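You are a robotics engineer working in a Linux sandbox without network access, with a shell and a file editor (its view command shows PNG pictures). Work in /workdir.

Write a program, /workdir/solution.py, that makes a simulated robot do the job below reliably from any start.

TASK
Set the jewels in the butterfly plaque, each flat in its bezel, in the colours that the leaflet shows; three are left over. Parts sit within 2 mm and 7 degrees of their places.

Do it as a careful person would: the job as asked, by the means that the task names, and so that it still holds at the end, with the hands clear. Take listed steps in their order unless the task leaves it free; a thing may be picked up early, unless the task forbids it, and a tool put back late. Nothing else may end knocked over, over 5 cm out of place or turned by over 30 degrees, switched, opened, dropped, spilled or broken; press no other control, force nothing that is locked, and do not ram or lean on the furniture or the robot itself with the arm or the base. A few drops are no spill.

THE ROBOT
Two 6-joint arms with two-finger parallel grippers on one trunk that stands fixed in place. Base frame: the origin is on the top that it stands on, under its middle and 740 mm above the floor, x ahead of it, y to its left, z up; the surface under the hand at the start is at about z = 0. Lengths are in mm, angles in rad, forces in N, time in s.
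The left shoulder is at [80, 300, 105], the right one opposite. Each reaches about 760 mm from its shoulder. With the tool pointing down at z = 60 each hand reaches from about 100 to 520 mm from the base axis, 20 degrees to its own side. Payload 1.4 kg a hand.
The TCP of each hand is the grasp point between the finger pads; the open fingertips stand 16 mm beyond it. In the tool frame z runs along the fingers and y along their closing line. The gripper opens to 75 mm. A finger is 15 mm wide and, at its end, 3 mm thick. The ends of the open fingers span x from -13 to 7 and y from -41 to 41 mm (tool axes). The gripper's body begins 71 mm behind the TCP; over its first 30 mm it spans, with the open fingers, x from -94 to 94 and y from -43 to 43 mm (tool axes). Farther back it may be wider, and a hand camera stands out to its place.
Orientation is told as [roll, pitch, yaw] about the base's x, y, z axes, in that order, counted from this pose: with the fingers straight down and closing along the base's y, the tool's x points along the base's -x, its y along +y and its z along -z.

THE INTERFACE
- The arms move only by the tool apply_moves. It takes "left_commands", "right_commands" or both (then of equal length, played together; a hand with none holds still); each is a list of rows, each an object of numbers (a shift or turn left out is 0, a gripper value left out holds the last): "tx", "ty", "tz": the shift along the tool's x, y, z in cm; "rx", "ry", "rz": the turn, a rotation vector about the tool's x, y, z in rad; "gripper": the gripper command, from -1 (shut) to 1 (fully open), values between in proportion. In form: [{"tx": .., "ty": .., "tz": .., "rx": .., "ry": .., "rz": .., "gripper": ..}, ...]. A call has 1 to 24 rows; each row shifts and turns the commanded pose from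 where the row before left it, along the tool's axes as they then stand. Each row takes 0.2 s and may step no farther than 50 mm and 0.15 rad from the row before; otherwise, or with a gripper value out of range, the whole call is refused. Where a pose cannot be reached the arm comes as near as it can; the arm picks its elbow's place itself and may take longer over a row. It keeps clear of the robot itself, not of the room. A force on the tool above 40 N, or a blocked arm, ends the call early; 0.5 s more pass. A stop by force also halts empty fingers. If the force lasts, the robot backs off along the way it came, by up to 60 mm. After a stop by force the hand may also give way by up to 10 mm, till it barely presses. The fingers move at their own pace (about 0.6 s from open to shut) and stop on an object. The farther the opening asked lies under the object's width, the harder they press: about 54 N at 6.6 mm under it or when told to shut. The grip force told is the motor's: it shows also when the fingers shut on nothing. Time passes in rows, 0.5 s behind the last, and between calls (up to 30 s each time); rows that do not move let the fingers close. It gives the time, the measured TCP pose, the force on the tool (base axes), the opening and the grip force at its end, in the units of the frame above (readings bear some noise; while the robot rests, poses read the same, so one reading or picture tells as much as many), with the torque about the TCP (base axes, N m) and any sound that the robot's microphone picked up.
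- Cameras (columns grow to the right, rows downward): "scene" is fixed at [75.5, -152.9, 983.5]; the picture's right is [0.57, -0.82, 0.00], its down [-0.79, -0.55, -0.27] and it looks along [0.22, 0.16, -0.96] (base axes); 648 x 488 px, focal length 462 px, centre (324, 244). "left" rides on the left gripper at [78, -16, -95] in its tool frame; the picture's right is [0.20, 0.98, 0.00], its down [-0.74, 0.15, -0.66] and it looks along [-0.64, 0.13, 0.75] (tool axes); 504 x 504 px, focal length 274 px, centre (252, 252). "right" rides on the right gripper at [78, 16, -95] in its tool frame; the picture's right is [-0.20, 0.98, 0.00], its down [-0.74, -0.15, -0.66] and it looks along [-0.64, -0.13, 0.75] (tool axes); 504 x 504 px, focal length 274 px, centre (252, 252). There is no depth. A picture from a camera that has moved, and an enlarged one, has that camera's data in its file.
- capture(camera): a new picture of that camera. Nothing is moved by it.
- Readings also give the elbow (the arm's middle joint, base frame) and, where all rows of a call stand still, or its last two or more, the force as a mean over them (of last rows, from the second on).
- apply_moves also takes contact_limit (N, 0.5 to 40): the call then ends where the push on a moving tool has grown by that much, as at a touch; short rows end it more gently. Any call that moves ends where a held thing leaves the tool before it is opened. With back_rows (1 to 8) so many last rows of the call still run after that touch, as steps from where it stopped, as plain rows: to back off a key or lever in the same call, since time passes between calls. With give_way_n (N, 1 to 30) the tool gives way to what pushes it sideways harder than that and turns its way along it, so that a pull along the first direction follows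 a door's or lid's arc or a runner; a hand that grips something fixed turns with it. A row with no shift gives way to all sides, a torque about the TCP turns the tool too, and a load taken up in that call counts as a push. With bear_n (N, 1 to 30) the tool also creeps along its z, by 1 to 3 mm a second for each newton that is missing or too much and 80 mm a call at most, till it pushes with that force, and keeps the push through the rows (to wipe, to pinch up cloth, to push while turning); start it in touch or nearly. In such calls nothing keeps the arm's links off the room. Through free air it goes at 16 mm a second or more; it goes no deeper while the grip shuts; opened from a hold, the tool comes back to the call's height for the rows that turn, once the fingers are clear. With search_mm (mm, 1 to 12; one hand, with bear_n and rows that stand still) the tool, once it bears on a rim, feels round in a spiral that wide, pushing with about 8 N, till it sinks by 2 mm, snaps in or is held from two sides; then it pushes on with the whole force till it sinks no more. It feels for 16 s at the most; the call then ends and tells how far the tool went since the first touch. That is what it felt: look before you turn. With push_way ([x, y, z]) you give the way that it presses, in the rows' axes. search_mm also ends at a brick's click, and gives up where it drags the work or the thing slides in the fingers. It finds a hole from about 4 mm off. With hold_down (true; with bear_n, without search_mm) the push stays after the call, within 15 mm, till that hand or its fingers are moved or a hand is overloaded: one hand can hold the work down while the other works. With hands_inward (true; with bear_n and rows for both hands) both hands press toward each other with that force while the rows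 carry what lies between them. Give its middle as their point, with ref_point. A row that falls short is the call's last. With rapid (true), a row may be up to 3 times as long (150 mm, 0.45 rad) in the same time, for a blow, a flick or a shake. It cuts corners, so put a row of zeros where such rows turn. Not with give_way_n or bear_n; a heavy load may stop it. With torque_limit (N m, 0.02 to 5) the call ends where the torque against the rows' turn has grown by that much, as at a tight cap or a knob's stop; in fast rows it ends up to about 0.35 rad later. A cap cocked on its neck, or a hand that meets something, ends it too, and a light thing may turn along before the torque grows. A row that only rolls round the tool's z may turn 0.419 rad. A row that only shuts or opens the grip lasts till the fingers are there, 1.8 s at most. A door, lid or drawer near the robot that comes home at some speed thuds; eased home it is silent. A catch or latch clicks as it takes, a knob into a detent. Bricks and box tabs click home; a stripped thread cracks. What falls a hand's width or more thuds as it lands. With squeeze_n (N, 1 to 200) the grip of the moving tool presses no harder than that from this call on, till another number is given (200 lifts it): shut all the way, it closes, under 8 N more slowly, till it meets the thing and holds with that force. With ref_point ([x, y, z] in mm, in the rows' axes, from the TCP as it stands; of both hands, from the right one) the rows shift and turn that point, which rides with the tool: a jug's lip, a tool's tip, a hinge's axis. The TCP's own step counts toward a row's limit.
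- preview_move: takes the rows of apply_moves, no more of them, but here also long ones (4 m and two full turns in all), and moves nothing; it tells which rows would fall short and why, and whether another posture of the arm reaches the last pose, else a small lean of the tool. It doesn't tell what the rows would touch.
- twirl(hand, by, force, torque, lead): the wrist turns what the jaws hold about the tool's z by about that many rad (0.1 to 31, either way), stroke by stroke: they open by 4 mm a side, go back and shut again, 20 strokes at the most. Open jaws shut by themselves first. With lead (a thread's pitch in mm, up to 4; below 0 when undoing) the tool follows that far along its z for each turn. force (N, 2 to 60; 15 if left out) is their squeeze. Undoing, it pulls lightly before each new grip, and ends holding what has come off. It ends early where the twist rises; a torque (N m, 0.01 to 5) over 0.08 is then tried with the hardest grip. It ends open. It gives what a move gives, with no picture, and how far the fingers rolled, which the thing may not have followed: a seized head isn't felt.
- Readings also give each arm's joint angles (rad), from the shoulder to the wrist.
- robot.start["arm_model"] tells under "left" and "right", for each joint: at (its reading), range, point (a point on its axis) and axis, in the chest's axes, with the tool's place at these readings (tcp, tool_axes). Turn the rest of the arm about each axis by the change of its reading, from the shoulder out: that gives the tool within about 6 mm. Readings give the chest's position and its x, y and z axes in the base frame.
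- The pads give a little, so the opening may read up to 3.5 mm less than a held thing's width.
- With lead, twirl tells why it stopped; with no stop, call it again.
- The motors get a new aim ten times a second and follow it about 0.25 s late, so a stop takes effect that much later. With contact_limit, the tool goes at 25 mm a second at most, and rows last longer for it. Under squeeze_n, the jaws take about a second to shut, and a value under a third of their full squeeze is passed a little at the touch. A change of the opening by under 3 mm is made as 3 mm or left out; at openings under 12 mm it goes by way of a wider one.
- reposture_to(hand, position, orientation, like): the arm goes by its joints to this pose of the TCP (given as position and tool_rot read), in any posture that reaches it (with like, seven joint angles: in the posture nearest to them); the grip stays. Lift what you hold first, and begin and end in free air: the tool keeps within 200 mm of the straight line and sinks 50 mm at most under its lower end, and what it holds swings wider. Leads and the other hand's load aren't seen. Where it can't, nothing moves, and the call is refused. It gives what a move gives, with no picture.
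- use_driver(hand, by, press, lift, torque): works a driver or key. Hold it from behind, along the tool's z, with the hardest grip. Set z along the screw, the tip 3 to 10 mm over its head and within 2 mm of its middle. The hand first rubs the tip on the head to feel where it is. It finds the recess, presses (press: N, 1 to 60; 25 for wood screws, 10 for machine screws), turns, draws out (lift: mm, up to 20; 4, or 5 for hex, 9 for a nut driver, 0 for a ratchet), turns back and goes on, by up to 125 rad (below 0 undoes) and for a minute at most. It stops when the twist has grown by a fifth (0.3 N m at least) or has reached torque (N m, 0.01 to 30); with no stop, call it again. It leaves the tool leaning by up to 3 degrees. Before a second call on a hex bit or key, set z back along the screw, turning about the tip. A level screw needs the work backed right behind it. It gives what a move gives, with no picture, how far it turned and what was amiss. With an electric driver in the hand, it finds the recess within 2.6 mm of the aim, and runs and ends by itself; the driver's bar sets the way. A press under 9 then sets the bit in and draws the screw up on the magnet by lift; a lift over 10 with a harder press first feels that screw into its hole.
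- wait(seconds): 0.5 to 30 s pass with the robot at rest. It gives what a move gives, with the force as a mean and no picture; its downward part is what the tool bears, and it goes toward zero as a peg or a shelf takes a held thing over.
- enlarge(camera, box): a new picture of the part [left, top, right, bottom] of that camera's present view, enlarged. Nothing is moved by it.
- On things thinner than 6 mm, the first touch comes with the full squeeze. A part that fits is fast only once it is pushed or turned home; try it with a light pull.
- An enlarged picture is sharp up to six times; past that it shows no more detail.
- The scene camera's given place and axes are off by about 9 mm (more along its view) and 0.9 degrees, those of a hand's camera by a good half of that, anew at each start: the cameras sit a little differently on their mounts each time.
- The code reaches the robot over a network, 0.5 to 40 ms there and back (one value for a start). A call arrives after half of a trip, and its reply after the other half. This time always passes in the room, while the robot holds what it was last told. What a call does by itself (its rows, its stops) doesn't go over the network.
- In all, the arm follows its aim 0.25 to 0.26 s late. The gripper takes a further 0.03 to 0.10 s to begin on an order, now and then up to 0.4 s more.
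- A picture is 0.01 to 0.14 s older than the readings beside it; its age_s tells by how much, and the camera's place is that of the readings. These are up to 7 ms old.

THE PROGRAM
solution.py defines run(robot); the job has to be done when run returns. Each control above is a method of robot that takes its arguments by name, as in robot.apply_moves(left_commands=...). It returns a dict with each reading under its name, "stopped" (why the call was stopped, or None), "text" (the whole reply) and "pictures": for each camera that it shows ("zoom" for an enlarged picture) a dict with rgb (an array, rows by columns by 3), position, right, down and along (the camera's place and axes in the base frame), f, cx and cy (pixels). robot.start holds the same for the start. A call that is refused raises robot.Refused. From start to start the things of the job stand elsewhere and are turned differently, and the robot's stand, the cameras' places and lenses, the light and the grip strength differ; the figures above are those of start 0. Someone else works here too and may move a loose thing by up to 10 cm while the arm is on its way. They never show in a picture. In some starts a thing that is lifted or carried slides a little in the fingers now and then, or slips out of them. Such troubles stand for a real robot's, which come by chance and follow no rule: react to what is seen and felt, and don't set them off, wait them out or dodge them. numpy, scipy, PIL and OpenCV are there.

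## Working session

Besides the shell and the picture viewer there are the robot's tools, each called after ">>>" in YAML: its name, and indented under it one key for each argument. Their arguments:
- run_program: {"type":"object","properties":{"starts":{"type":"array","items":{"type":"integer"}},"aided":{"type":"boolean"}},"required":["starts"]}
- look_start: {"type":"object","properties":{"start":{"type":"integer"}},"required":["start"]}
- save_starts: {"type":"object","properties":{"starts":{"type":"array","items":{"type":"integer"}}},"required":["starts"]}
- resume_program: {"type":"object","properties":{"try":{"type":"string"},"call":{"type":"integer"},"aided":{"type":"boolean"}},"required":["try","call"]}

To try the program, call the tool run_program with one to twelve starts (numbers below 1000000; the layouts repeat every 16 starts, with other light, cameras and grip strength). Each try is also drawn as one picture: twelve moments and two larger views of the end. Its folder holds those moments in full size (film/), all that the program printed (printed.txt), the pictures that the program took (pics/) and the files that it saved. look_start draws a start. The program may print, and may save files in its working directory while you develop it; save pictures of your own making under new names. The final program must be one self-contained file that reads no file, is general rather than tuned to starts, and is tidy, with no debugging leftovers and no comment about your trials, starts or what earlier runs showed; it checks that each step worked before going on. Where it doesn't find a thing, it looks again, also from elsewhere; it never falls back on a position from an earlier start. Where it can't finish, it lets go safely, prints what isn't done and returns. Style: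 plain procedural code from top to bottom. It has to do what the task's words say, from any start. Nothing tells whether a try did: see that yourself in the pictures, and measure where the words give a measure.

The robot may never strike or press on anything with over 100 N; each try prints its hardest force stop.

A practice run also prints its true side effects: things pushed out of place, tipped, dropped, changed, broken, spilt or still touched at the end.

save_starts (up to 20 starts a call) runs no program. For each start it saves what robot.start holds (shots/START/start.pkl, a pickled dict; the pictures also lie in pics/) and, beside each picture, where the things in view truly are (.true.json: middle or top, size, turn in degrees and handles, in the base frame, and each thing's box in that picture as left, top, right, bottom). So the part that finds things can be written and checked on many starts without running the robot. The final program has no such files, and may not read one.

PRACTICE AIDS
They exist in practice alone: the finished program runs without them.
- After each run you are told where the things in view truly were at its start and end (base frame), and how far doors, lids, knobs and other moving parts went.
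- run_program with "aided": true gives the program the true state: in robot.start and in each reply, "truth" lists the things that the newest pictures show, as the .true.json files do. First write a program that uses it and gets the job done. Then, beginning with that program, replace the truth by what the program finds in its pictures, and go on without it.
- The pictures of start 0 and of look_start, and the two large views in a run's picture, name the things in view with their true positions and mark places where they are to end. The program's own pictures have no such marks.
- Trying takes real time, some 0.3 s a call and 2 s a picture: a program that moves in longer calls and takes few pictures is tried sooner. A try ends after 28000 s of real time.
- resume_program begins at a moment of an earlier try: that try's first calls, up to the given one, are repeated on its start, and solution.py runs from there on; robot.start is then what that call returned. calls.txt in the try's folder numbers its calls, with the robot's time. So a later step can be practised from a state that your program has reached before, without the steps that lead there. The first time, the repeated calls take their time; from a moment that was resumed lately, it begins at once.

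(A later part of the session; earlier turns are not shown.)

```bash
cd /workdir; cat src/00*.py src/10_models.py src/20_pictures.py src/30_plaque.py
```

```text
"""Set the jewels in the butterfly plaque, in the colours and the order of the leaflet.

Lengths are in mm and angles in rad. Poses are 4 x 4 matrices. The world frame is the base
frame as the scene camera sees it, levelled on the plaque.
"""
from types import SimpleNamespace

import cv2
import numpy as np
from scipy import ndimage
from scipy.spatial import ConvexHull
from scipy.spatial.transform import Rotation


# ---------------------------------------------------------------- geometry

def rot_x(a):
    return np.array([[1, 0, 0], [0, np.cos(a), -np.sin(a)], [0, np.sin(a), np.cos(a)]])


def rot_y(a):
    return np.array([[np.cos(a), 0, np.sin(a)], [0, 1, 0], [-np.sin(a), 0, np.cos(a)]])


def rot_z(a):
    return np.array([[np.cos(a), -np.sin(a), 0], [np.sin(a), np.cos(a), 0], [0, 0, 1]])


def pose(position=(0, 0, 0), axes=np.eye(3)):
    T = np.eye(4)
    T[:3, :3], T[:3, 3] = axes, position
    return T


def flat_pose(x, y, z, yaw):
    return pose((x, y, z), rot_z(yaw))


def inverse(T):
    return pose(-T[:3, :3].T @ T[:3, 3], T[:3, :3].T)


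def from_vector(v):
    """Pose from a shift and a rotation vector."""
    return pose(v[:3], cv2.Rodrigues(np.array(v[3:6], float))[0])


def to_vector(T):
    return np.r_[T[:3, 3], Rotation.from_matrix(T[:3, :3]).as_rotvec()]


def carry(T, points):
    return np.asarray(points, float) @ T[:3, :3].T + T[:3, 3]


def raised(T, height):
    return pose((0, 0, height)) @ T


def yaw_of(T):
    return np.arctan2(T[1, 0] - T[0, 1], T[0, 0] + T[1, 1])


def tilt_of(T):
    return np.arccos(np.clip(T[2, 2], -1, 1))


def levelled(T, z):
    return flat_pose(T[0, 3], T[1, 3], z, yaw_of(T))


def apart(A, B):
    """Distance of two poses as seen from above."""
    return np.linalg.norm(A[:2, 3] - B[:2, 3])


def wrapped(angle, period=2 * np.pi):
    return (angle + period / 2) % period - period / 2


def unit(v):
    return v / (np.linalg.norm(v, axis=-1, keepdims=True) + 1e-12)


def at_height(outline, z):
    return np.c_[outline, np.full(len(outline), float(z))]


def ring(T, radius, height=10.0):
    return carry(T, at_height(ellipse(8, radius, radius), height))


def points_along(line, step):
    """Evenly spaced points of a polyline, and its direction at each."""
    line = np.array(line, float)
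    run_up = np.r_[0, np.cumsum(np.linalg.norm(np.diff(line, axis=0), axis=1))]
    s = np.arange(step / 2, run_up[-1], step)
    before, after = (np.stack([np.interp(s + d, run_up, c) for c in line.T], -1) for d in (-0.05, 0.05))
    return (before + after) / 2, unit(after - before)


def ellipse(corners, a, b):
    t = np.arange(corners) * 2 * np.pi / corners
    return np.c_[a * np.cos(t), b * np.sin(t)]


def mirrored(half):
    """Closes the upper half of an outline with its mirror image."""
    half = np.array(half, float)
    return np.vstack([half, (half * [1, -1])[half[:, 1] > 0][::-1]])


def widened(outline, by):
    normal = unit((np.roll(outline, -1, 0) - outline)[:, ::-1] * [1, -1])
    before = np.roll(normal, 1, 0)
    return outline + by * (normal + before) / (1 + (normal * before).sum(1))[:, None]


# ---------------------------------------------------------------- the kit

JEWEL_HEIGHT = 15.3
JEWEL_RINGS = [(5, 1), (11, 1), (13.7, 0.82), (JEWEL_HEIGHT, 0.5)]  # height and scale, above the grey foot


def make_shape(name, outline, folds, grips, grip_x=0.0, crown_x=0.0):
    """The coloured part of a jewel. grips lists (yaw of the hand, width) across pairs of parallel sides."""
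    n, top = len(outline), len(JEWEL_RINGS) - 1
    corners = np.vstack([at_height((outline - [crown_x, 0]) * s + [crown_x, 0], z) for z, s in JEWEL_RINGS])
    faces = [list(range(n))[::-1], list(range(top * n, top * n + n))]
    faces += [[k * n + i, k * n + (i + 1) % n, k * n + n + (i + 1) % n, k * n + n + i]
              for k in range(top) for i in range(n)]
    edges = {}
    for index, face in enumerate(faces):
        for a, b in zip(face, face[1:] + face[:1]):
            edges.setdefault((min(a, b), max(a, b)), []).append(index)
    points, ways, beside = [], [], []
    for (a, b), pair in edges.items():
        count = max(1, round(np.linalg.norm(corners[b] - corners[a]) / 2))
        points += [corners[a] + (corners[b] - corners[a]) * (k + 0.5) / count for k in range(count)]
        ways += [unit(corners[b] - corners[a])] * count
        beside += [pair] * count
    a, b, c = (corners[[face[k] for face in faces]] for k in range(3))
    return SimpleNamespace(
        name=name, outline=outline, corners=corners, folds=folds, grip_x=grip_x,
        grips=[(np.radians(yaw), width) for yaw, width in grips], edge_points=np.array(points), edge_ways=np.array(ways),
        edge_normals=unit(np.cross(b - a, c - b))[np.array(beside)])


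SHAPES = {shape.name: shape for shape in [
    make_shape("round", ellipse(16, 10.5, 10.5), 16, [(11.25, 20.6)]),
    make_shape("hexagon", ellipse(6, 12.5, 12.5), 6, [(0, 21.6)]),
    make_shape("oval", ellipse(14, 16, 11), 2, [(0, 21.4)]),
    make_shape("square", mirrored([(9.5, 7.5), (7.5, 9.5), (-7.5, 9.5), (-9.5, 7.5)]), 4, [(0, 19)]),
    make_shape("oblong", mirrored([(13.5, 5), (9.5, 9), (-9.5, 9), (-13.5, 5)]), 2, [(0, 18), (90, 27)]),
    make_shape("marquise", mirrored([(20.1, 0), (12.55, 6.05), (4.55, 8.5), (-4.55, 8.5), (-12.55, 6.05), (-20.1, 0)]),
               2, [(0, 17)]),
    make_shape("teardrop", mirrored([(25.6, 0), (14.7, 8.5), (2.3, 13.5), (-5.1, 13.5), (-11.4, 9.8), (-15, 3.55)]),
               1, [(0, 27), (180, 27)], grip_x=-1.0, crown_x=3.5)]}

TRAY_FLOOR = 4.0
PLAQUE_TOP, PLAQUE_HALF, BEZEL_HEIGHT = 20.0, np.array([135.0, 100.0]), 4.0

# The plaque's frame lies on its face, with y toward the head. Its bezels, in the order of the leaflet:
BEZELS = [("marquise", 0, -42, 90), ("oblong", 0, 8, 90), ("round", 0, 46, 90),
          ("hexagon", -100, 20, 165), ("hexagon", 100, 20, 15), ("round", -92, 66, 0), ("round", 92, 66, 0),
          ("teardrop", -53, 32, -32), ("teardrop", 53, 32, 212),
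          ("square", -81, -62, 220), ("square", 81, -62, -40), ("oval", -44, -32, 220), ("oval", 44, -32, -40)]
SEATS = [flat_pose(x, y, 0, np.radians(yaw)) for _, x, y, yaw in BEZELS]

# The lines printed on its right half; the left half mirrors them.
UPPER_WING = [(13.2, 23.0), (28.6, 54.9), (29.9, 57.0), (31.6, 58.8), (34.1, 60.5), (80.3, 89.3), (84.5, 91.0),
              (88.1, 91.4), (90.1, 91.2), (109.3, 87.6), (112.0, 86.5), (114.1, 85.1), (116.1, 83.0), (118.0, 80.1),
              (119.2, 76.8), (125.5, 25.3), (125.4, 21.8), (124.9, 19.4), (124.0, 17.1), (114.2, 2.3), (111.5, -0.7),
              (107.9, -2.9), (105.0, -3.6), (103.0, -3.8), (24.7, -2.1), (22.7, -1.7), (19.0, 0.0), (16.7, 1.8),
              (14.4, 4.5)]
LOWER_WING = [(17.1, -12.0), (19.7, -9.7), (21.4, -8.7), (24.2, -7.6), (27.3, -7.2), (65.7, -9.6), (68.6, -10.4),
              (72.1, -12.3), (100.0, -40.8), (101.3, -42.4), (102.5, -44.6), (103.3, -47.0), (103.8, -49.9),
              (102.6, -70.8), (101.4, -75.6), (99.4, -79.0), (96.5, -81.5), (94.3, -82.7), (91.1, -83.8),
              (70.0, -87.3), (65.5, -86.6), (61.1, -84.1), (27.3, -58.4), (25.5, -56.9), (23.8, -54.4),
              (23.0, -52.7), (14.1, -24.6), (13.6, -21.1), (13.9, -18.2), (15.4, -14.4), (17.1, -12.0)]
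FEELER = [(3.5, 61.8), (4.6, 66.1), (6.6, 70.1), (8.8, 73.5), (11.7, 76.9), (15.7, 80.7), (19.5, 83.9), (24.4, 87.5)]
BORDER = [(0, 94.2), (123.8, 94.2), (125.9, 93.8), (127.7, 92.6), (128.9, 90.8), (129.25, 88.8), (129.25, -88.9),
          (128.9, -90.9), (127.7, -92.7), (125.9, -93.9), (123.8, -94.3), (0, -94.3)]
LINE_POINTS, LINE_WAYS = (np.vstack(part) for part in zip(*[
    points_along(at_height(np.array(line) * [side, 1], 0), 2.0)
    for line in (UPPER_WING, LOWER_WING, FEELER, BORDER) for side in (1, -1)]))
RIM_POINTS = np.vstack([
    carry(seat, points_along(at_height(widened(SHAPES[bezel[0]].outline, 2.0), 2)[np.r_[:len(SHAPES[bezel[0]].outline), 0]], 5.0)[0])
    for bezel, seat in zip(BEZELS, SEATS)])


# ---------------------------------------------------------------- pictures

def given_camera(picture):
    axes = np.array([picture["right"], picture["down"], picture["along"]]).T
    return pose(picture["position"], Rotation.from_matrix(axes).as_matrix())


def project(picture, points):
    """Pixels of points that are given in the camera's frame."""
    depth = np.maximum(points[..., 2:], 1.0)
    return points[..., :2] / depth * picture["f"] + [picture["cx"] - 0.5, picture["cy"] - 0.5]


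def on_level(picture, camera, pixels, z):
    """Where the rays through pixels meet the height z."""
    flat = (np.asarray(pixels, float) - [picture["cx"] - 0.5, picture["cy"] - 0.5]) / picture["f"]
    rays = np.concatenate([flat, np.ones_like(flat[..., :1])], -1) @ camera[:3, :3].T
    return camera[:3, 3] + rays * (z - camera[2, 3]) / np.minimum(rays[..., 2:], -1e-3)


def in_picture(picture, pixels, border=0):
    rows, columns = picture["rgb"].shape[:2]
    return ((pixels >= border) & (pixels <= [columns - 1 - border, rows - 1 - border])).all(-1)


def sample(image, pixels):
    if image.ndim == 3:
        return np.stack([sample(channel, pixels) for channel in np.moveaxis(image, 2, 0)], -1)
    return ndimage.map_coordinates(image, [pixels[..., 1], pixels[..., 0]], order=1, mode="nearest")


def blurred(image, sigma):
    return cv2.GaussianBlur(image.astype(np.float32), (0, 0), sigma)


def disc(size):
    return cv2.getStructuringElement(cv2.MORPH_ELLIPSE, (int(size) | 1, int(size) | 1))


def with_colours(picture, sample_picture):
    """Adds the colours as complex numbers: the angle is the hue, the size the saturation.

    The colour cast is taken from a wide picture of the same camera, most of which is grey."""
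    grey = blurred(sample_picture["rgb"], 2).reshape(-1, 3)[::7] + 2
    grey = grey[(grey.max(1) < 240) & (grey.mean(1) > 30)]
    rgb = blurred(picture["rgb"], 0.8) / np.median(grey / grey.mean(1, keepdims=True), 0)
    return dict(picture, colours=2 * rgb @ np.exp(2j * np.pi / 3 * np.arange(3)) / (rgb.sum(-1) + 15))


def take_picture(robot, camera, around=None, least=84):
    """The whole view of a camera, or the part of it that holds some of its pixels."""
    wide = robot.start["pictures"][camera]
    if around is None:
        return with_colours(robot.capture(camera=camera)["pictures"][camera], wide)
    size = np.array(wide["rgb"].shape[1::-1])
    low, high = np.min(around, 0), np.max(around, 0)
    half = size / 2 * np.clip(max(np.maximum(high - low, least) / size), 1 / 6, 1)
    middle = np.clip((low + high) / 2, half, size - half)
    box = [int(round(v)) for v in (*(middle - half), *(middle + half))]
    return with_colours(robot.enlarge(camera=camera, box=box)["pictures"]["zoom"], wide)


def picture_of(robot, camera, points, least=84):
    """An enlarged picture of points that are given in the camera's frame."""
    return take_picture(robot, camera, project(robot.start["pictures"][camera], np.array(points)), least)


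def behind_fingers(fingers, points):
    """Which points, given in the camera's frame, are hidden by the fingers."""
    hidden = np.zeros(len(points), bool)
    for part in fingers:
        planes = ConvexHull(part).equations
        slope, room = points @ planes[:, :3].T, 0.5 - planes[:, 3]
        reach = room / np.where(abs(slope) < 1e-9, 1e-9, slope)
        hidden |= np.where(slope < 0, reach, 0).max(1) < np.minimum(np.where(slope >= 0, reach, 1).min(1), 1)
    return hidden


def search_pose(score, spread, first=3000, rounds=(1, 0.45, 0.2, 0.1, 0.05)):
    """Random search, from coarse to fine, for the small motion with the best score(motions, coarseness)."""
    random, best = np.random.default_rng(0), np.zeros((1, 6))
    for coarseness in rounds:
        count = first if coarseness == rounds[0] else first // 3
        motions = best[random.integers(len(best), size=count)] + random.normal(size=(count, 6)) * spread * coarseness
        motions[:len(best)] = best
        best = motions[np.argsort(-score(motions, coarseness))[:25]]
    return from_vector(best[0])


def moved_points(motions, points):
    turns = Rotation.from_rotvec(motions[:, 3:]).as_matrix()
    return np.einsum("nij,pj->npi", turns, points, optimize=True) + motions[:, None, :3]


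def fit_pose(picture, X, points, pixels, normals, weights, tolerance, prior, spread):
    """Moves the pose X (in the camera's frame) till points of the thing fall on the lines found for them.

    Returns the pose and the remaining errors in pixels."""
    for _ in range(4):
        seen = carry(X, points)
        errors = ((project(picture, seen) - pixels) * normals).sum(1)
        slope = np.c_[normals, -(normals * seen[:, :2]).sum(1) / seen[:, 2]] * picture["f"] / seen[:, 2:] @ X[:3, :3]
        jacobian = np.c_[slope, np.cross(points, slope)]
        weighted = jacobian.T * weights / (1 + (errors / tolerance) ** 2) ** 2
        information = weighted @ jacobian + np.diag(spread ** -2.0)
        X = X @ from_vector(-np.linalg.solve(information, weighted @ errors + to_vector(inverse(prior) @ X) / spread ** 2))
    return X, errors


# ---------------------------------------------------------------- seeing the plaque

def blue_level(picture):
    """Gold rims and printed lines are dark in the blue channel."""
    return np.log(blurred(picture["rgb"][..., 2], 0.6) + 8)


def guess_plaque(picture, camera):
    """Rough pose of the plaque, wherever it lies in a scene picture."""
    cell, half = 2.5, 70
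    x, y = np.meshgrid(np.arange(-50, 650, cell), np.arange(-550, 700, cell))
    pixels = project(picture, carry(inverse(camera), np.stack([x, y, np.full_like(x, PLAQUE_TOP)], -1)))
    top = sample(blurred(picture["rgb"], 0.5), pixels) + 10
    brightness = np.log(top.mean(-1))
    pinkness = np.clip(np.log(top[..., 0] * top[..., 2] / top[..., 1] ** 2), -0.3, 0.3) * (brightness > np.median(brightness))
    lines = np.minimum(cv2.morphologyEx(np.log(top[..., 2]), cv2.MORPH_BLACKHAT, disc(5)), 0.4)
    views = [blurred(view, 1.0) for view in (brightness, pinkness, lines)]
    best = (-np.inf, None)
    for yaw in np.radians(np.arange(0, 360, 4)):
        def cells(points):
            return (np.array(points)[:, :2] @ rot_z(yaw)[:2, :2].T / cell + half).round().astype(np.int32)
        drawn = np.zeros((3, 2 * half + 1, 2 * half + 1), np.float32)
        cv2.fillPoly(drawn[0], [cells(PLAQUE_HALF * [(1, 1), (-1, 1), (-1, -1), (1, -1)])], 1)
        for side in (1, -1):
            cv2.fillPoly(drawn[1], [cells(np.array(UPPER_WING) * [side, 1])], 1)
            cv2.fillPoly(drawn[1], [cells(np.array(LOWER_WING) * [side, 1])], -1)
        drawn[2][tuple(cells(LINE_POINTS).T[::-1])] = 0.5
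        drawn[2][tuple(cells(RIM_POINTS).T[::-1])] = 2
        match = sum(cv2.matchTemplate(view, blurred(part, 1.0), cv2.TM_CCOEFF_NORMED) for view, part in zip(views, drawn))
        row, column = np.unravel_index(match.argmax(), match.shape)
        if match.max() > best[0]:
            best = (match.max(), flat_pose(x[0, column + half], y[row + half, 0], PLAQUE_TOP, yaw))
    return best[1]


def catch_plaque(picture, X, spread):
    """Brings a pose of the plaque, which is off by about spread, near to what the picture shows."""
    pivot = pose(on_level(picture, inverse(X), np.array(picture["rgb"].shape[1::-1]) * [0.5, 0.35], 0).clip(-100, 100))
    scale = picture["f"] / np.linalg.norm((X @ pivot)[:3, 3])
    rgb = blurred(picture["rgb"], 1.0)
    marks = (cv2.morphologyEx(blue_level(picture), cv2.MORPH_BLACKHAT, disc(8 * scale + 2)) > 0.25) & (rgb[..., 0] > 1.15 * rgb[..., 2])
    distance = cv2.distanceTransform((~marks).astype(np.uint8), cv2.DIST_L2, 3) / scale
    points = np.vstack([LINE_POINTS[::3], RIM_POINTS]) - pivot[:3, 3]

    def score(motions, coarseness):
        pixels = project(picture, carry(X @ pivot, moved_points(motions, points))).round().astype(int)
        inside = in_picture(picture, pixels)
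        gap = distance[pixels[..., 1] * inside, pixels[..., 0] * inside] / (1.5 + 0.7 * spread[0] * coarseness)
        return (inside * np.maximum(0.55 - gap, -0.15)).sum(1)

    return X @ pivot @ search_pose(score, np.array(spread)) @ inverse(pivot)


def track_plaque(picture, X, fingers):
    """Fits the printed lines. Returns the plaque's pose in the camera's frame, or None if they do not fit."""
    level, prior = blue_level(picture), X
    for reach in (3.0, 2.0, 1.2, 0.8):
        seen = carry(X, LINE_POINTS)
        pixels = project(picture, seen)
        use = in_picture(picture, pixels, 4) & (seen[:, 2] > 30) & ~behind_fingers(fingers, seen)
        if use.sum() < 40:
            return None
        points, ways, pixels = LINE_POINTS[use], LINE_WAYS[use], pixels[use]
        normals = unit(project(picture, carry(X, points + ways)) - pixels)[:, ::-1] * [1, -1]
        across = project(picture, carry(X, points + ways[:, [1, 0, 2]] * [1, -1, 0])) - pixels
        width = np.maximum(1.1 * abs((across * normals).sum(1)), 2.0)[:, None]
        offsets = np.linspace(-1, 1, 49) * (reach + 0.6) * width
        left, inner_left, inner_right, right = (
            sample(level, pixels[:, None] + normals[:, None] * (offsets + k * width)[..., None]) for k in (-1, -0.2, 0.2, 1))
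        line, beside = (inner_left + inner_right) / 2, np.minimum(left, right)
        peak = np.where(abs(offsets) <= reach * width, beside - line, -1).argmax(1)[:, None]
        line_peak, beside_peak, offset_peak = (np.take_along_axis(a, peak, 1) for a in (line, beside, offsets))
        ink = np.maximum((np.exp(line_peak) + np.exp(beside_peak)) / 2 - np.exp(line), 0) * (abs(offsets - offset_peak) < width)
        found = (beside_peak - line_peak)[:, 0] > 0.1
        pixels = pixels + normals * ((ink * offsets).sum(1) / (ink.sum(1) + 1e-9))[:, None]
        X, errors = fit_pose(picture, X, points, pixels, normals, found * 2.0, reach * np.median(width) / 2.5,
                                          prior, np.r_[50, 50, 50, 0.1, 0.1, 0.3])
    matched = found & (abs(errors) < 0.3 * width[:, 0])
    return X if matched.sum() >= max(40, 0.45 * len(matched)) else Nonecat: 'src/00*.py': No such file or directory
```

```bash
cd /workdir; cat src/40_jewels.py src/50_arms.py
```

```text
# ---------------------------------------------------------------- seeing jewels

def hue_gap(a, b):
    return abs(wrapped(a - b))


def likeness(picture, hue):
    """From 0 to 1: how much each pixel has the colour of a jewel."""
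    turned = picture["colours"] * np.exp(-1j * hue)
    return np.clip((turned.real - 1.5 * abs(turned.imag) - 0.08) / 0.17, 0, 1)


def coloured_blobs(picture, least_width, saturation=0.2):
    """Compact patches of one strong colour, each with its hue, middle and convex outline in pixels."""
    colours = picture["colours"]
    mask = (abs(colours) > saturation) & (picture["rgb"].max(-1) > 14)
    for axis in (0, 1):
        mask &= abs(np.angle(colours * np.roll(colours, 1, axis).conj())) < 0.3
    mask = cv2.morphologyEx(mask.astype(np.uint8), cv2.MORPH_OPEN, disc(max(least_width, 3)))
    labels, blobs = ndimage.label(mask)[0], []
    for label, box in enumerate(ndimage.find_objects(labels), 1):
        inside = labels[box] == label
        pixels = (np.argwhere(inside) + [box[0].start, box[1].start])[:, ::-1].astype(np.float32)
        outline = cv2.convexHull(pixels)[:, 0]
        if len(pixels) > 0.6 * cv2.contourArea(outline) > 0:
            blobs.append(SimpleNamespace(hue=np.angle(colours[box][inside].mean()), middle=pixels.mean(0), outline=outline))
    return blobs


def jewel_spots(picture, camera):
    """Blobs on the table that are about as large as a jewel."""
    middle = on_level(picture, camera, np.array(picture["rgb"].shape[1::-1]) * [0.5, 0.4], TRAY_FLOOR)
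    spots = []
    for blob in coloured_blobs(picture, 4.5 * picture["f"] / np.linalg.norm(middle - camera[:3, 3])):
        blob.place = on_level(picture, camera, blob.middle, TRAY_FLOOR + 11)
        area = cv2.contourArea(on_level(picture, camera, blob.outline, TRAY_FLOOR + 11)[:, :2].astype(np.float32))
        if 70 < area < 1800 and 60 < blob.place[0] < 600 and abs(blob.place[1]) < 680:
            spots.append(blob)
    return spots


def match_outline(picture, camera, blob, shapes, floor):
    """The shape and the level pose that explain a blob best, and the misfit in mm."""
    ways = ellipse(32, 1, 1)
    basis = np.c_[ways, np.ones(len(ways))]
    place = on_level(picture, camera, blob.middle, floor + 10)
    scale = picture["f"] / carry(inverse(camera), place)[2]
    matches = []
    for shape in shapes:
        yaws = np.arange(0, 2 * np.pi / shape.folds, 0.06)
        corners = np.array([carry(flat_pose(*place[:2], floor, yaw), shape.corners) for yaw in yaws])
        gaps = (blob.outline @ ways.T).max(0) - (project(picture, carry(inverse(camera), corners)) @ ways.T).max(1)
        fits = np.linalg.lstsq(basis, gaps.T, rcond=None)[0].T
        misfits = np.hypot((gaps - fits @ basis.T).std(1), 0.3 * (fits[:, 2] + 0.7)) / scale
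        k = misfits.argmin()
        x, y, _ = on_level(picture, camera, blob.middle + fits[k, :2], floor + 10)
        matches.append((misfits[k], shape, flat_pose(x, y, floor, yaws[k])))
    return min(matches, key=lambda match: match[0])


def jewel_edges(picture, shape, X, fingers):
    """Points on the visible edges, their pixels, the outward normals there, and which lie on the outline."""
    facing = (shape.edge_normals * unit(inverse(X)[:3, 3] - shape.edge_points)[:, None]).sum(-1)
    seen = carry(X, shape.edge_points)
    pixels = project(picture, seen)
    use = (facing.max(1) > 0.1) & (abs(facing).min(1) > 0.06) & in_picture(picture, pixels, 3) & ~behind_fingers(fingers, seen)
    points, pixels = shape.edge_points[use], pixels[use]
    normals = unit(project(picture, carry(X, points + shape.edge_ways[use])) - pixels)[:, ::-1] * [1, -1]
    outward = ((pixels - project(picture, carry(X, [0, 0, 10]))) * normals).sum(1)
    return points, pixels, normals * np.where(outward < 0, -1, 1)[:, None], facing[use].min(1) < 0


def edge_distances(picture):
    """For each of twelve directions, how many pixels away the next edge of about that direction is."""
    level = np.sqrt(blurred(picture["rgb"], 1.1) + 4)
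    across, down = (cv2.Sobel(level, cv2.CV_32F, *order) * 100 for order in ((1, 0), (0, 1)))
    noise = np.median(np.hypot(across, down).max(-1))
    edges = cv2.Canny(across.astype(np.int16), down.astype(np.int16), 2.5 * noise + 15, 4.5 * noise + 30, L2gradient=True) > 0
    twice = np.angle(((across + 1j * down) ** 2).sum(-1))
    return np.array([cv2.distanceTransform((~edges | (np.cos(twice - k * np.pi / 6) < 0.8)).astype(np.uint8), cv2.DIST_L2, 3)
                     for k in range(12)])


def catch_jewel(picture, jewel, X, spread, fingers):
    """Brings a pose of a jewel, which is off by about spread, near to the edges and the colour in the picture."""
    pivot, scale = pose((0, 0, 10)), picture["f"] / X[2, 3]
    points, _, normals, outline = jewel_edges(picture, jewel.shape, X, fingers)
    if outline.sum() < 5:
        return X
    ways = np.round(np.arctan2(normals[:, 1], normals[:, 0]) * 12 / np.pi).astype(int) % 12
    distances, like = edge_distances(picture) / scale, likeness(picture, jewel.hue)
    last = np.array(like.shape[::-1]) - 1

    def score(motions, coarseness):
        pixels = project(picture, carry(X @ pivot, moved_points(motions, points - pivot[:3, 3])))
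        on, beyond = (np.clip(p.round().astype(int), 0, last) for p in (pixels, pixels[:, outline] + normals[outline] * 1.5 * scale))
        edges = np.maximum(1 - distances[ways, on[..., 1], on[..., 0]] / (0.35 + 1.6 * coarseness), 0).mean(1)
        colour = like[on[..., 1], on[..., 0]].mean(1) - like[beyond[..., 1], beyond[..., 0]].mean(1)
        return edges + (0.15 + 0.5 * coarseness) * colour - 0.004 * ((motions / spread) ** 2).sum(1)

    return X @ pivot @ search_pose(score, spread, 2400, (1, 0.5, 0.25, 0.12, 0.06)) @ inverse(pivot)


def track_jewel(picture, jewel, X, spread, fingers):
    """Fits a jewel's facets from a pose X in the camera's frame. Returns the pose and how well it fits, from 0 to 1."""
    prior, scale, rgb = X, picture["f"] / X[2, 3], blurred(picture["rgb"], 0.8)
    for reach in (0.8, 0.6, 0.4, 0.3):
        points, pixels, normals, _ = jewel_edges(picture, jewel.shape, X, fingers)
        if len(points) < 25:
            return 0.0, prior
        offsets = np.arange(-reach * scale - 2, reach * scale + 2.01, 0.5)
        profile = sum(sample(rgb, pixels[:, None] + normals[:, None] * offsets[:, None] + k * scale * normals[:, None, ::-1] * [1, -1])
                      for k in (-0.35, 0, 0.35)) / 3
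        change = np.linalg.norm(profile[:, 3:] - profile[:, :-3], axis=-1)
        peak = change[:, 1:-1].argmax(1)[:, None]
        before, top, after = (np.take_along_axis(change, peak + k, 1)[:, 0] for k in range(3))
        shift = offsets[peak[:, 0]] + 1.25 + 0.25 * (after - before) / np.maximum(2 * top - before - after, 1e-6)
        strength = np.clip(top / (3 + 0.08 * profile.max(-1).mean(1)) - 0.5, 0, 1) * (top >= np.maximum(before, after))
        X, errors = fit_pose(picture, X, points, pixels + normals * (shift * (strength > 0))[:, None], normals,
                             strength * (6 / scale) ** 2, max(reach * scale / 2, 0.7), prior, spread)
    coloured = sample(likeness(picture, jewel.hue), pixels).mean()
    return np.mean(strength * np.exp(-(errors / (0.3 + 0.07 * scale)) ** 2)) * min(coloured / 0.25, 1), X


def find_jewel(picture, jewel, X, spread, fingers):
    """The pose of a jewel that lies within about spread of X, in the camera's frame, or None."""
    fits = [track_jewel(picture, jewel, X, spread, fingers)]
    for factor in (1, 0.5, 1.5, 1):
        start = fits[-1][1] if len(fits) > 3 else X
        fits.append(track_jewel(picture, jewel, catch_jewel(picture, jewel, start, spread * factor, fingers), spread, fingers))
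        fits.sort(key=lambda fit: fit[0])
        if fits[-1][0] > 0.45:
            break
    return fits[-1][1] if fits[-1][0] > 0.28 else None


# ---------------------------------------------------------------- the arms
# A hand's frame lies between its fingertips, with z up the fingers and y along their closing line.
# The joints are: turn, shoulder, elbow, wrist pitch, wrist roll, hand turn.

SHOULDERS = {"left": np.array([60.0, 300.0, 105.0]), "right": np.array([60.0, -300.0, 105.0])}
UPPER_ARM, FOREARM, WRIST, FINGERTIPS = 264.0, np.array([245.0, 0.0, 60.0]), 74.0, np.array([-41.5, 0.0, -182.3])
JOINT_LOW = np.array([-2.58, -1.536, -1.535, -3.106, -1.536, -2.059])
JOINT_HIGH = np.array([2.58, 2.059, 1.483, -0.035, 1.536, 2.059])
JOINT_FRICTION = np.array([4.5, 11.0, 7.5, 6.5, 8.0, 5.5]) / 1000  # how far a command must lead to move the joint
TCP = pose((-2.5, 0, 16), np.diag([-1.0, 1.0, -1.0]))
CAMERA_MOUNTS = {side: pose((-80.5, -16 * sign, 111), rot_z(np.pi / 2 + 0.2043 * sign) @ rot_x(2.425))
                 for side, sign in (("left", 1), ("right", -1))}
FINGER_SECTIONS = [(0, -5, 5, 3), (22, -7, 15, 6.5), (62, -12, 32, 22)]  # height, from x, to x, thickness
MAX_OPENING = 75.0

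# What the readings don't tell: the pose of the arm's foot, offsets and sag of its joints, the camera's seat.
MODEL_SPREAD = np.r_[20, 20, 6, 0.025, 0.025, 0.03, 0.001, 0.015, 0.015, 0.06, 0.05, 0.06, [0.01] * 6, [5] * 3, [0.01] * 3]


class Setback(Exception):
    """A step did not work; the job goes on from a fresh look."""


def forward(q):
    turn = rot_z(q[0])
    pitch = turn @ rot_y(q[1] + q[2] + q[3])
    wrist = turn @ ([20, 0, 0] + rot_y(q[1])[:, 2] * UPPER_ARM + rot_y(q[1] + q[2]) @ FOREARM) - pitch[:, 2] * WRIST
    axes = pitch @ rot_x(q[4]) @ rot_z(q[5])
    return pose(wrist + axes @ FINGERTIPS, axes)


def backward(T):
    """Joints for a pose of the hand; they are not finite where it lies out of reach."""
    wrist = T[:3, 3] - T[:3, :3] @ FINGERTIPS
    turn = np.arctan2(wrist[1], wrist[0])
    axes = rot_z(-turn) @ T[:3, :3]
    pitch = np.arctan2(axes[0, 2], axes[2, 2])
    out, up = np.hypot(*wrist[:2]) - 20 + WRIST * np.sin(pitch), wrist[2] + WRIST * np.cos(pitch)
    forearm = np.linalg.norm(FOREARM)
    cosine = (out ** 2 + up ** 2 - UPPER_ARM ** 2 - forearm ** 2) / (2 * UPPER_ARM * forearm)
    bend = np.arccos(cosine) if abs(cosine) < 1 else np.nan
    shoulder = np.arctan2(out, up) - np.arctan2(forearm * np.sin(bend), UPPER_ARM + forearm * np.cos(bend))
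    elbow = bend - np.arctan2(FOREARM[0], FOREARM[2])
    return np.array([turn, shoulder, elbow, pitch - shoulder - elbow, -np.arcsin(axes[1, 2]), np.arctan2(axes[1, 0], axes[1, 1])])


def joint_margin(q):
    return np.minimum(q - JOINT_LOW, JOINT_HIGH - q).min() if np.isfinite(q).all() else -1.0


def read_hand(reply, side):
    axes = Rotation.from_euler("xyz", reply[side + "_tool_rot"]).as_matrix() @ TCP[:3, :3]
    return pose(reply[side + "_position"], axes) @ inverse(TCP)


def read_joints(reply, side):
    return backward(pose(-SHOULDERS[side]) @ read_hand(reply, side))


def make_arm(robot, side):
    joints = read_joints(robot.start, side)
    return SimpleNamespace(
        robot=robot, side=side, joints=joints, command=joints, droop=np.zeros(6), opening=robot.start[side + "_width"],
        model=np.zeros(len(MODEL_SPREAD)), doubt=np.diag(MODEL_SPREAD ** 2), held=None, parked=False, calibrated=False)


def joint_errors(model, q):
    return model[6:12] + model[12:18] * [q[0], np.sin(q[1]), np.cos(q[1] + q[2]), np.sin(q[1:4].sum()), q[4], q[5]]


def hand_of(arm, model=None):
    model = arm.model if model is None else model
    return pose(SHOULDERS[arm.side]) @ from_vector(model[:6]) @ forward(arm.joints + joint_errors(model, arm.joints))


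def mount_of(arm, model=None):
    return CAMERA_MOUNTS[arm.side] @ from_vector((arm.model if model is None else model)[18:])


def camera_of(arm):
    return hand_of(arm) @ mount_of(arm)


def joints_for(arm, hand):
    true = backward(inverse(pose(SHOULDERS[arm.side]) @ from_vector(arm.model[:6])) @ hand)
    return true - joint_errors(arm.model, true - joint_errors(arm.model, true))


def fingers_of(arm):
    """The fingers as convex parts in the camera's frame."""
    sections = [[[(x, side * (arm.opening / 2 + y), height) for x in (near, far) for y in (0, thickness)]
                 for height, near, far, thickness in FINGER_SECTIONS] for side in (1, -1)]
    return [carry(inverse(mount_of(arm)), finger[k] + finger[k + 1]) for finger in sections for k in range(len(finger) - 1)]


def learn(arm, misfit, noise):
    """Updates the arm's model by an observation, unless it is too surprising. The true model has no misfit."""
    model, doubt = arm.model, arm.doubt
    for _ in range(2):
        now = misfit(model)
        slopes = np.array([misfit(model + step) - now for step in np.diag(MODEL_SPREAD * 1e-4)]).T / (MODEL_SPREAD * 1e-4)
        weight = np.linalg.inv(slopes @ doubt @ slopes.T + np.diag(noise ** 2))
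        surprise = now + slopes @ (arm.model - model)
        model = arm.model - doubt @ slopes.T @ weight @ surprise
    if surprise @ weight @ surprise > 45:
        return False
    arm.model, arm.doubt = model, doubt - doubt @ slopes.T @ weight @ slopes @ doubt
    arm.doubt[:18, :18] += np.diag((0.01 * MODEL_SPREAD[:18]) ** 2)
    return True


def rows_through(commands):
    """Rows that lead the tool through a series of joint commands."""
    tools = [forward(q) @ TCP for q in commands]
    steps = [to_vector(inverse(a) @ b) / [10, 10, 10, 1, 1, 1] for a, b in zip(tools, tools[1:])]
    return [dict(zip(("tx", "ty", "tz", "rx", "ry", "rz"), step.tolist())) for step in steps]


def send(arm, rows, **options):
    """Plays rows and takes the readings. A stop leaves the command where the arm stands."""
    for first in range(0, len(rows), 24):
        reply = arm.robot.apply_moves(**{arm.side + "_commands": rows[first:first + 24]}, **options)
        arm.joints, arm.opening = read_joints(reply, arm.side), reply[arm.side + "_width"]
        if reply["stopped"] or "out of reach" in reply["text"]:
            arm.command = arm.joints
            raise Setback(f"the {arm.side} arm stopped: {reply['stopped'] or 'out of reach'}")


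def joint_path(start, goal, step):
    """Joints from start to goal; the height of the hand changes evenly, and it eases in at the end."""
    a, b = forward(start), forward(goal)
    length = max(np.linalg.norm(b[:3, 3] - a[:3, 3]), 200 * abs(goal - start).max(), 250 * abs(goal - start)[[0, 5]].sum())
    count = int(length / step) + 1
    shares = np.r_[np.arange(1, count) / count, [1 - 0.25 / count] * int(length > 8), 1]
    path = []
    for share in shares:
        q = start + (goal - start) * share
        level = backward(raised(forward(q), a[2, 3] + (b[2, 3] - a[2, 3]) * share - forward(q)[2, 3]))
        path.append(level if joint_margin(level) > 0.03 else q)
    return path


def move(arm, hand, step=30.0):
    """Moves the hand to a pose. Each joint's command leads by what its friction holds it back."""
    start, goal = arm.joints, joints_for(arm, hand)
    if joint_margin(goal) < 0.02:
        raise Setback(f"the {arm.side} arm cannot reach the place")
    commands, before, lead = [arm.command], start, arm.command - start
    for q in joint_path(start, goal, step):
        lead = np.where(abs(q - before) > 0.0004, arm.droop + np.sign(q - before) * JOINT_FRICTION, lead)
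        commands.append(np.clip(q + lead, JOINT_LOW + 0.005, JOINT_HIGH - 0.005))
        last_step, before = q - before, q
    arm.command, arm.parked = commands[-1], False
    send(arm, rows_through(commands))
    lead, moved = arm.command - arm.joints, arm.joints - start
    sliding = (abs(moved) > 0.0015) & (moved * last_step > 0)
    arm.droop = np.where(sliding, lead - np.sign(moved) * JOINT_FRICTION,
                         np.clip(arm.droop, lead - JOINT_FRICTION - 0.002, lead + JOINT_FRICTION + 0.002))


def settle(arm, hand, within=1.5, step=30.0):
    """Moves till the readings show the hand near a pose."""
    for _ in range(4):
        move(arm, hand, step)
        if np.linalg.norm(hand_of(arm)[:3, 3] - hand[:3, 3]) < within:
            break


def set_fingers(arm, opening, **options):
    send(arm, [{"gripper": float(np.clip(2 * opening / MAX_OPENING - 1, -1, 1))}, {}], **options)
```

```bash
cd /workdir; cat src/60_calibration.py src/70_survey.py src/80_planning.py
```

```text
# ---------------------------------------------------------------- where things are

TRAVEL_HEIGHT = 68.0
NEAR, FAR = np.array([[5, 5, 3, 0.015, 0.015, 0.02], [22, 22, 12, 0.06, 0.06, 0.08]])  # how far off the plaque may seem
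VIEW_NOISE = np.array([0.9, 0.9, 0.6, 0.004, 0.004, 0.004])  # the play of the gears, which no reading shows


def upright_hand(arm, radius, bearing, height, turn=0.0, pitch=0.0):
    """A pose of the hand, told from the arm's foot."""
    place = SHOULDERS[arm.side] * [1, 1, 0] + rot_z(bearing) @ [radius, 0, height]
    return pose(place, rot_z(bearing) @ rot_y(pitch) @ rot_z(turn))


def bearing_of(arm, place):
    offset = place[:2] - SHOULDERS[arm.side][:2]
    return np.linalg.norm(offset), np.arctan2(offset[1], offset[0])


def room_for(arm, hand):
    """How easily the arm takes a pose: above 0 it is within its joints' ranges and clear of the robot."""
    camera = carry(hand, CAMERA_MOUNTS[arm.side][:3, 3])
    from_foot = min(bearing_of(arm, place)[0] for place in (camera, hand[:3, 3]))
    from_mast = min(np.linalg.norm(place[:2]) for place in (camera, hand[:3, 3]))
    return min(joint_margin(joints_for(arm, hand)) - 0.06, (from_foot - 95) / 200, (from_mast - 110) / 200)


def lift(arm, height=TRAVEL_HEIGHT):
    hand = hand_of(arm)
    if hand[2, 3] < height - 8:
        move(arm, raised(hand, height - hand[2, 3]), 15.0)


def parking_bearing(job, arm):
    """How far outward an arm has to swing to leave the plaque free."""
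    return np.arcsin(np.clip((np.sign(SHOULDERS[arm.side][1]) * job.plaque[1, 3] + 40) / 250, 0, 0.85))


def park(job, arm):
    if not arm.parked:
        lift(arm)
        move(arm, upright_hand(arm, 250, np.sign(SHOULDERS[arm.side][1]) * parking_bearing(job, arm), 100))
        arm.parked = True


def travel(job, arm, hand):
    """Goes to a pose above the things on the table, with the other arm out of the way."""
    for other in job.arms:
        if other is not arm:
            park(job, other)
    lift(arm)
    settle(arm, hand, within=5.0)


def find_plaque(job):
    picture = take_picture(job.robot, "scene")
    X = inverse(job.scene) @ guess_plaque(picture, job.scene)
    close = picture_of(job.robot, "scene", carry(X, at_height(1.15 * PLAQUE_HALF * [(1, 1), (-1, 1), (-1, -1), (1, -1)], 0)))
    job.plaque = levelled(job.scene @ catch_plaque(close, X, (5, 5, 0, 0, 0, 0.03)), PLAQUE_TOP)


def see_plaque(job, arm, picture, spreads):
    """The plaque's pose as a hand camera shows it. It corrects the arm's model, or the plaque's place if that changed."""
    expected = inverse(camera_of(arm)) @ job.plaque
    for spread in spreads:
        X = track_plaque(picture, expected if spread is None else catch_plaque(picture, expected, spread), fingers_of(arm))
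        if X is not None:
            break
    else:
        return None

    def misfit(model):
        return to_vector(inverse(hand_of(arm, model)) @ job.plaque @ inverse(mount_of(arm, model) @ X))

    if not learn(arm, misfit, VIEW_NOISE):
        if not arm.calibrated or tilt_of(camera_of(arm) @ X) > 0.05:
            return None
        job.plaque = levelled(camera_of(arm) @ X, PLAQUE_TOP)
        learn(arm, misfit, VIEW_NOISE)
    return camera_of(arm) @ X


def find_fingertip(picture, pixel):
    """The end of a dark finger that points up into a bright part of the picture, near a pixel."""
    level, scale = blurred(picture["rgb"].max(-1), 1.0), picture["f"] / 140
    rows, columns = np.indices(level.shape)
    window = (abs(columns - pixel[0]) < 16 * scale) & (abs(rows - pixel[1]) < 14 * scale)
    dark, bright = np.percentile(level[window], [4, 70])
    mask = cv2.morphologyEx(((level < 0.65 * dark + 0.35 * bright) & window).astype(np.uint8), cv2.MORPH_OPEN, disc(1.2 * scale))
    labels = ndimage.label(mask)[0]
    finger = labels == np.bincount(labels[labels > 0], minlength=2)[1:].argmax() + 1
    if bright < 1.6 * dark or finger.sum() < 10 * scale ** 2 or rows[finger].min() < pixel[1] - 13 * scale:
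        return None
    top = rows[finger].min()
    return np.array([columns[finger & (rows < top + 0.7 * scale)].mean(), top - 0.5])


def see_fingertips(arm):
    """Learns how the camera sits on the hand from where it sees the open fingertips."""
    tips = np.array([(FINGER_SECTIONS[0][1], side * (arm.opening / 2 + 1.8), 0) for side in (1, -1)])
    pictures = [picture_of(arm.robot, arm.side, [tip]) for tip in carry(inverse(mount_of(arm)), tips)]

    def expected(model):
        return np.array([project(*pair) for pair in zip(pictures, carry(inverse(mount_of(arm, model)), tips))])

    found = [find_fingertip(*pair) for pair in zip(pictures, expected(arm.model))]
    return all(pixel is not None for pixel in found) and learn(
        arm, lambda model: (expected(model) - found).ravel() * 140 / pictures[0]["f"], np.full(4, 0.3))


def viewpoint(job, arm, height, turn, shift):
    """A pose from which the camera sees the plaque behind the fingertips, or None."""
    radius, bearing = bearing_of(arm, carry(job.plaque, [*shift, 0]))
    for pitch, short in [(0, 0), (0, -35), (-0.2, 0), (0, 35), (-0.2, 35), (-0.4, 0), (-0.4, 40), (-0.55, 40), (-0.55, 90)]:
        hand = upright_hand(arm, radius - short, bearing, PLAQUE_TOP, turn, pitch)
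        way = hand[:3, :3] @ CAMERA_MOUNTS[arm.side][:3, 3]
        hand[:3, 3] += way * (height - PLAQUE_TOP) / way[2]
        if room_for(arm, hand) > 0.02:
            return hand
    return None


def learn_arm(job, arm):
    """Looks at the plaque and the fingertips from several sides, to learn where the hand truly is."""
    arm.model, arm.doubt = np.zeros(len(MODEL_SPREAD)), np.diag(MODEL_SPREAD ** 2)
    views, misses, tips_seen = 0, 0, False
    for height, turn, shift in [(100, 0, (0, 0)), (75, 0.9, (0, 0)), (75, -0.9, (0, 0)), (70, 0, (40, 0)),
                                (70, 0.5, (-40, 0)), (70, -0.5, (0, 30)), (90, 1.3, (0, -30)), (90, -1.3, (0, 0))]:
        hand = viewpoint(job, arm, height if views else 100, turn, shift)
        if hand is not None and misses < 3:
            travel(job, arm, hand)
            seen = see_plaque(job, arm, take_picture(job.robot, arm.side), [FAR, FAR / 2, FAR * 1.6]) is not None
            views, misses = views + seen, misses + (not seen)
            tips_seen = tips_seen or see_fingertips(arm)
            if views >= 3 and tips_seen:
                return True
    return False


# ---------------------------------------------------------------- finding the jewels

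def from_plaque(job, place):
    """How far a place lies outside the plaque's edge; below 0 it lies on the plaque."""
    return (abs(carry(inverse(job.plaque), place)[:2]) - PLAQUE_HALF).max()


def pose_of(job, jewel):
    return jewel.pose if jewel.seat is None else job.plaque @ SEATS[jewel.seat]


def identify(job, name, camera, place, hue, within):
    """Looks closely for a jewel of a colour near a place. Returns it, with the picture, or None."""
    picture = picture_of(job.robot, name, carry(inverse(camera), ring(pose(place), within + 24, 0)))
    spots = [spot for spot in jewel_spots(picture, camera) if hue_gap(spot.hue, hue) < 0.25]
    floor = PLAQUE_TOP + BEZEL_HEIGHT / 2 if from_plaque(job, place) < 0 else TRAY_FLOOR
    matches = [(*match_outline(picture, camera, spot, SHAPES.values(), floor), spot.hue) for spot in spots]
    matches = [match for match in matches if match[0] < 1.5 and apart(match[2], pose(place)) < within]
    if not matches:
        return None
    _, shape, found, hue = min(matches, key=lambda match: apart(match[2], pose(place)))
    return SimpleNamespace(shape=shape, hue=hue, pose=found, seat=None, picture=picture)


def note_jewels(job, arm=None):
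    """Adds the loose jewels that a hand camera, or else the scene camera, shows to those that are known."""
    name, camera, fingers = (arm.side, camera_of(arm), fingers_of(arm)) if arm else ("scene", job.scene, [])
    picture = take_picture(job.robot, name)
    for spot in jewel_spots(picture, camera):
        if from_plaque(job, spot.place) < 15:
            spot.place = on_level(picture, camera, spot.middle, PLAQUE_TOP + 12)
        known = any(apart(pose_of(job, jewel), pose(spot.place)) < 20 and hue_gap(jewel.hue, spot.hue) < 0.3 for jewel in job.jewels)
        if not known and not behind_fingers(fingers, carry(inverse(camera), ring(pose(spot.place), 16, 0))).any():
            jewel = identify(job, name, camera, spot.place, spot.hue, 14)
            if jewel:
                job.jewels.append(jewel)


def forget(job, jewel):
    job.jewels = [other for other in job.jewels if other is not jewel]


def fitting_jewels(job, index):
    return [jewel for jewel in job.jewels if jewel.seat is None and jewel.shape.name == BEZELS[index][0]
            and hue_gap(jewel.hue, job.hues[index]) < 0.4]


def search_jewels(job, index):
    """Loose jewels for a bezel. While none is known, the cameras look from one place after the other."""
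    views = [(arm, radius, turn) for turn in (0, -0.6, 0.4, -1.1) for arm in job.arms for radius in (340, 200)]
    for view in [None, "parked"] + views:
        if fitting_jewels(job, index):
            break
        if view is None:
            job.jewels = [jewel for jewel in job.jewels if jewel.seat is not None or hue_gap(jewel.hue, job.hues[index]) > 0.4]
            note_jewels(job)
        elif view == "parked":
            for arm in job.arms:
                park(job, arm)
                note_jewels(job, arm)
            note_jewels(job)
        else:
            arm, radius, turn = view
            side = np.sign(SHOULDERS[arm.side][1])
            hand = upright_hand(arm, radius, side * (parking_bearing(job, arm) + turn), 100)
            if room_for(arm, hand) > 0 and side * (hand[1, 3] - job.plaque[1, 3]) < max(400, 300 - side * job.plaque[1, 3]):
                travel(job, arm, hand)
                note_jewels(job, arm)
                note_jewels(job)
    return fitting_jewels(job, index)


# ---------------------------------------------------------------- choosing the hand and the grip

GRIP_HEIGHT = 5.5  # of the fingertips over a jewel's base: above the bezel's rim, on the jewel's upright sides
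PITCHES = (0, -0.12, 0.12, -0.24, 0.24, -0.36, 0.36, -0.48, 0.48)
CLEARANCE = 8.0  # between an open finger and the jewel


def grips_of(shape):
    """Poses of the hand in the jewel's frame, with the jewel's width there and a cost."""
    return [SimpleNamespace(width=width, cost=3 * abs(pitch) + 6 * pitch ** 2 + 0.02 * width,
                            hand=pose((shape.grip_x, 0, GRIP_HEIGHT + 4 * abs(pitch)), rot_z(yaw) @ rot_y(pitch)))
            for yaw, width in shape.grips for pitch in PITCHES]


def alike_poses(shape, T):
    """The poses in which a jewel looks the same."""
    return [T @ flat_pose(0, 0, 0, 2 * np.pi * k / shape.folds) for k in range(shape.folds)]


def finger_gap(job, jewel, hand, width):
    """How near the opened fingers come to other jewels."""
    fingers = carry(hand, [(x, side * (width / 2 + y), 0) for x in (-6, 0, 7) for y in (2, CLEARANCE + 4) for side in (1, -1)])
    others = [carry(pose_of(job, other), other.shape.edge_points[::3]) for other in job.jewels
              if other is not jewel and apart(pose_of(job, other), hand) < 65]
    return np.linalg.norm(np.vstack(others)[:, None, :2] - fingers[:, :2], axis=-1).min() if others else 50.0


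def best_stance(job, arm, jewel, T, grip):
    """The easiest way for an arm to have a jewel at the pose T: its cost, and the one of the alike poses to take."""
    best = (np.inf, None)
    for alike in alike_poses(jewel.shape, T):
        hand = alike @ grip.hand
        room = room_for(arm, hand)
        if room > 0:
            room = min(room, room_for(arm, raised(hand, TRAVEL_HEIGHT - hand[2, 3])))
        if room > 0:
            cost = 0.12 * joints_for(arm, hand)[5] ** 2 + 3 * max(0.2 - room, 0) + bearing_of(arm, hand[:3, 3])[0] / 1000
            cost += 0.5 * max(5 - finger_gap(job, jewel, hand, grip.width), 0) ** 2
            best = min(best, (cost, alike), key=lambda stance: stance[0])
    return best


def best_transfer(job, jewel, start, goal, limit=np.inf):
    """The best arm and grip to take a jewel up at one pose and, if a goal is given, to set it down there."""
    best = SimpleNamespace(cost=limit, arm=None)
    for grip in sorted(grips_of(jewel.shape), key=lambda grip: grip.cost):
        for arm in job.arms:
            if grip.cost < best.cost and arm.calibrated:
                cost, alike = best_stance(job, arm, jewel, start, grip)
                if goal is not None and cost + grip.cost < best.cost:
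                    cost += best_stance(job, arm, jewel, goal, grip)[0]
                if cost + grip.cost < best.cost:
                    best = SimpleNamespace(cost=cost + grip.cost, arm=arm, grip=grip, jewel=jewel, start=alike)
    return best


def resting_places(job, jewel):
    """Free places for a jewel: where jewels were taken from the trays, and the bare table around the plaque."""
    others = [pose_of(job, other) for other in job.jewels if other is not jewel]
    table = [pose((x, y, 0)) for x in range(140, 450, 50) for y in range(-350, 351, 50)]
    table = [T for T in table if 45 < from_plaque(job, T[:3, 3]) < 160
             and all(apart(T, other) > 110 for other in job.vacated + [other.pose for other in job.jewels if other.seat is None])]
    return [T for T in job.vacated + table if from_plaque(job, T[:3, 3]) > 35 and all(apart(T, other) > 50 for other in others)]


def best_relay(job, arm, jewel, grip, goal):
    """Where to set down a held jewel so that it can be taken anew and brought to the goal."""
    best = (np.inf, None)
    turns = max(12 // jewel.shape.folds, 1)
    for place in resting_places(job, jewel):
        for turn in range(turns):
            T = flat_pose(*place[:3, 3], 2 * np.pi * turn / turns / jewel.shape.folds)
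            cost, alike = best_stance(job, arm, jewel, T, grip)
            if cost < best[0]:
                onward = best_transfer(job, jewel, T, goal, min(best[0] - cost, 6.0))
                if onward.arm:
                    best = (cost + onward.cost, alike)
    return best[1]
```

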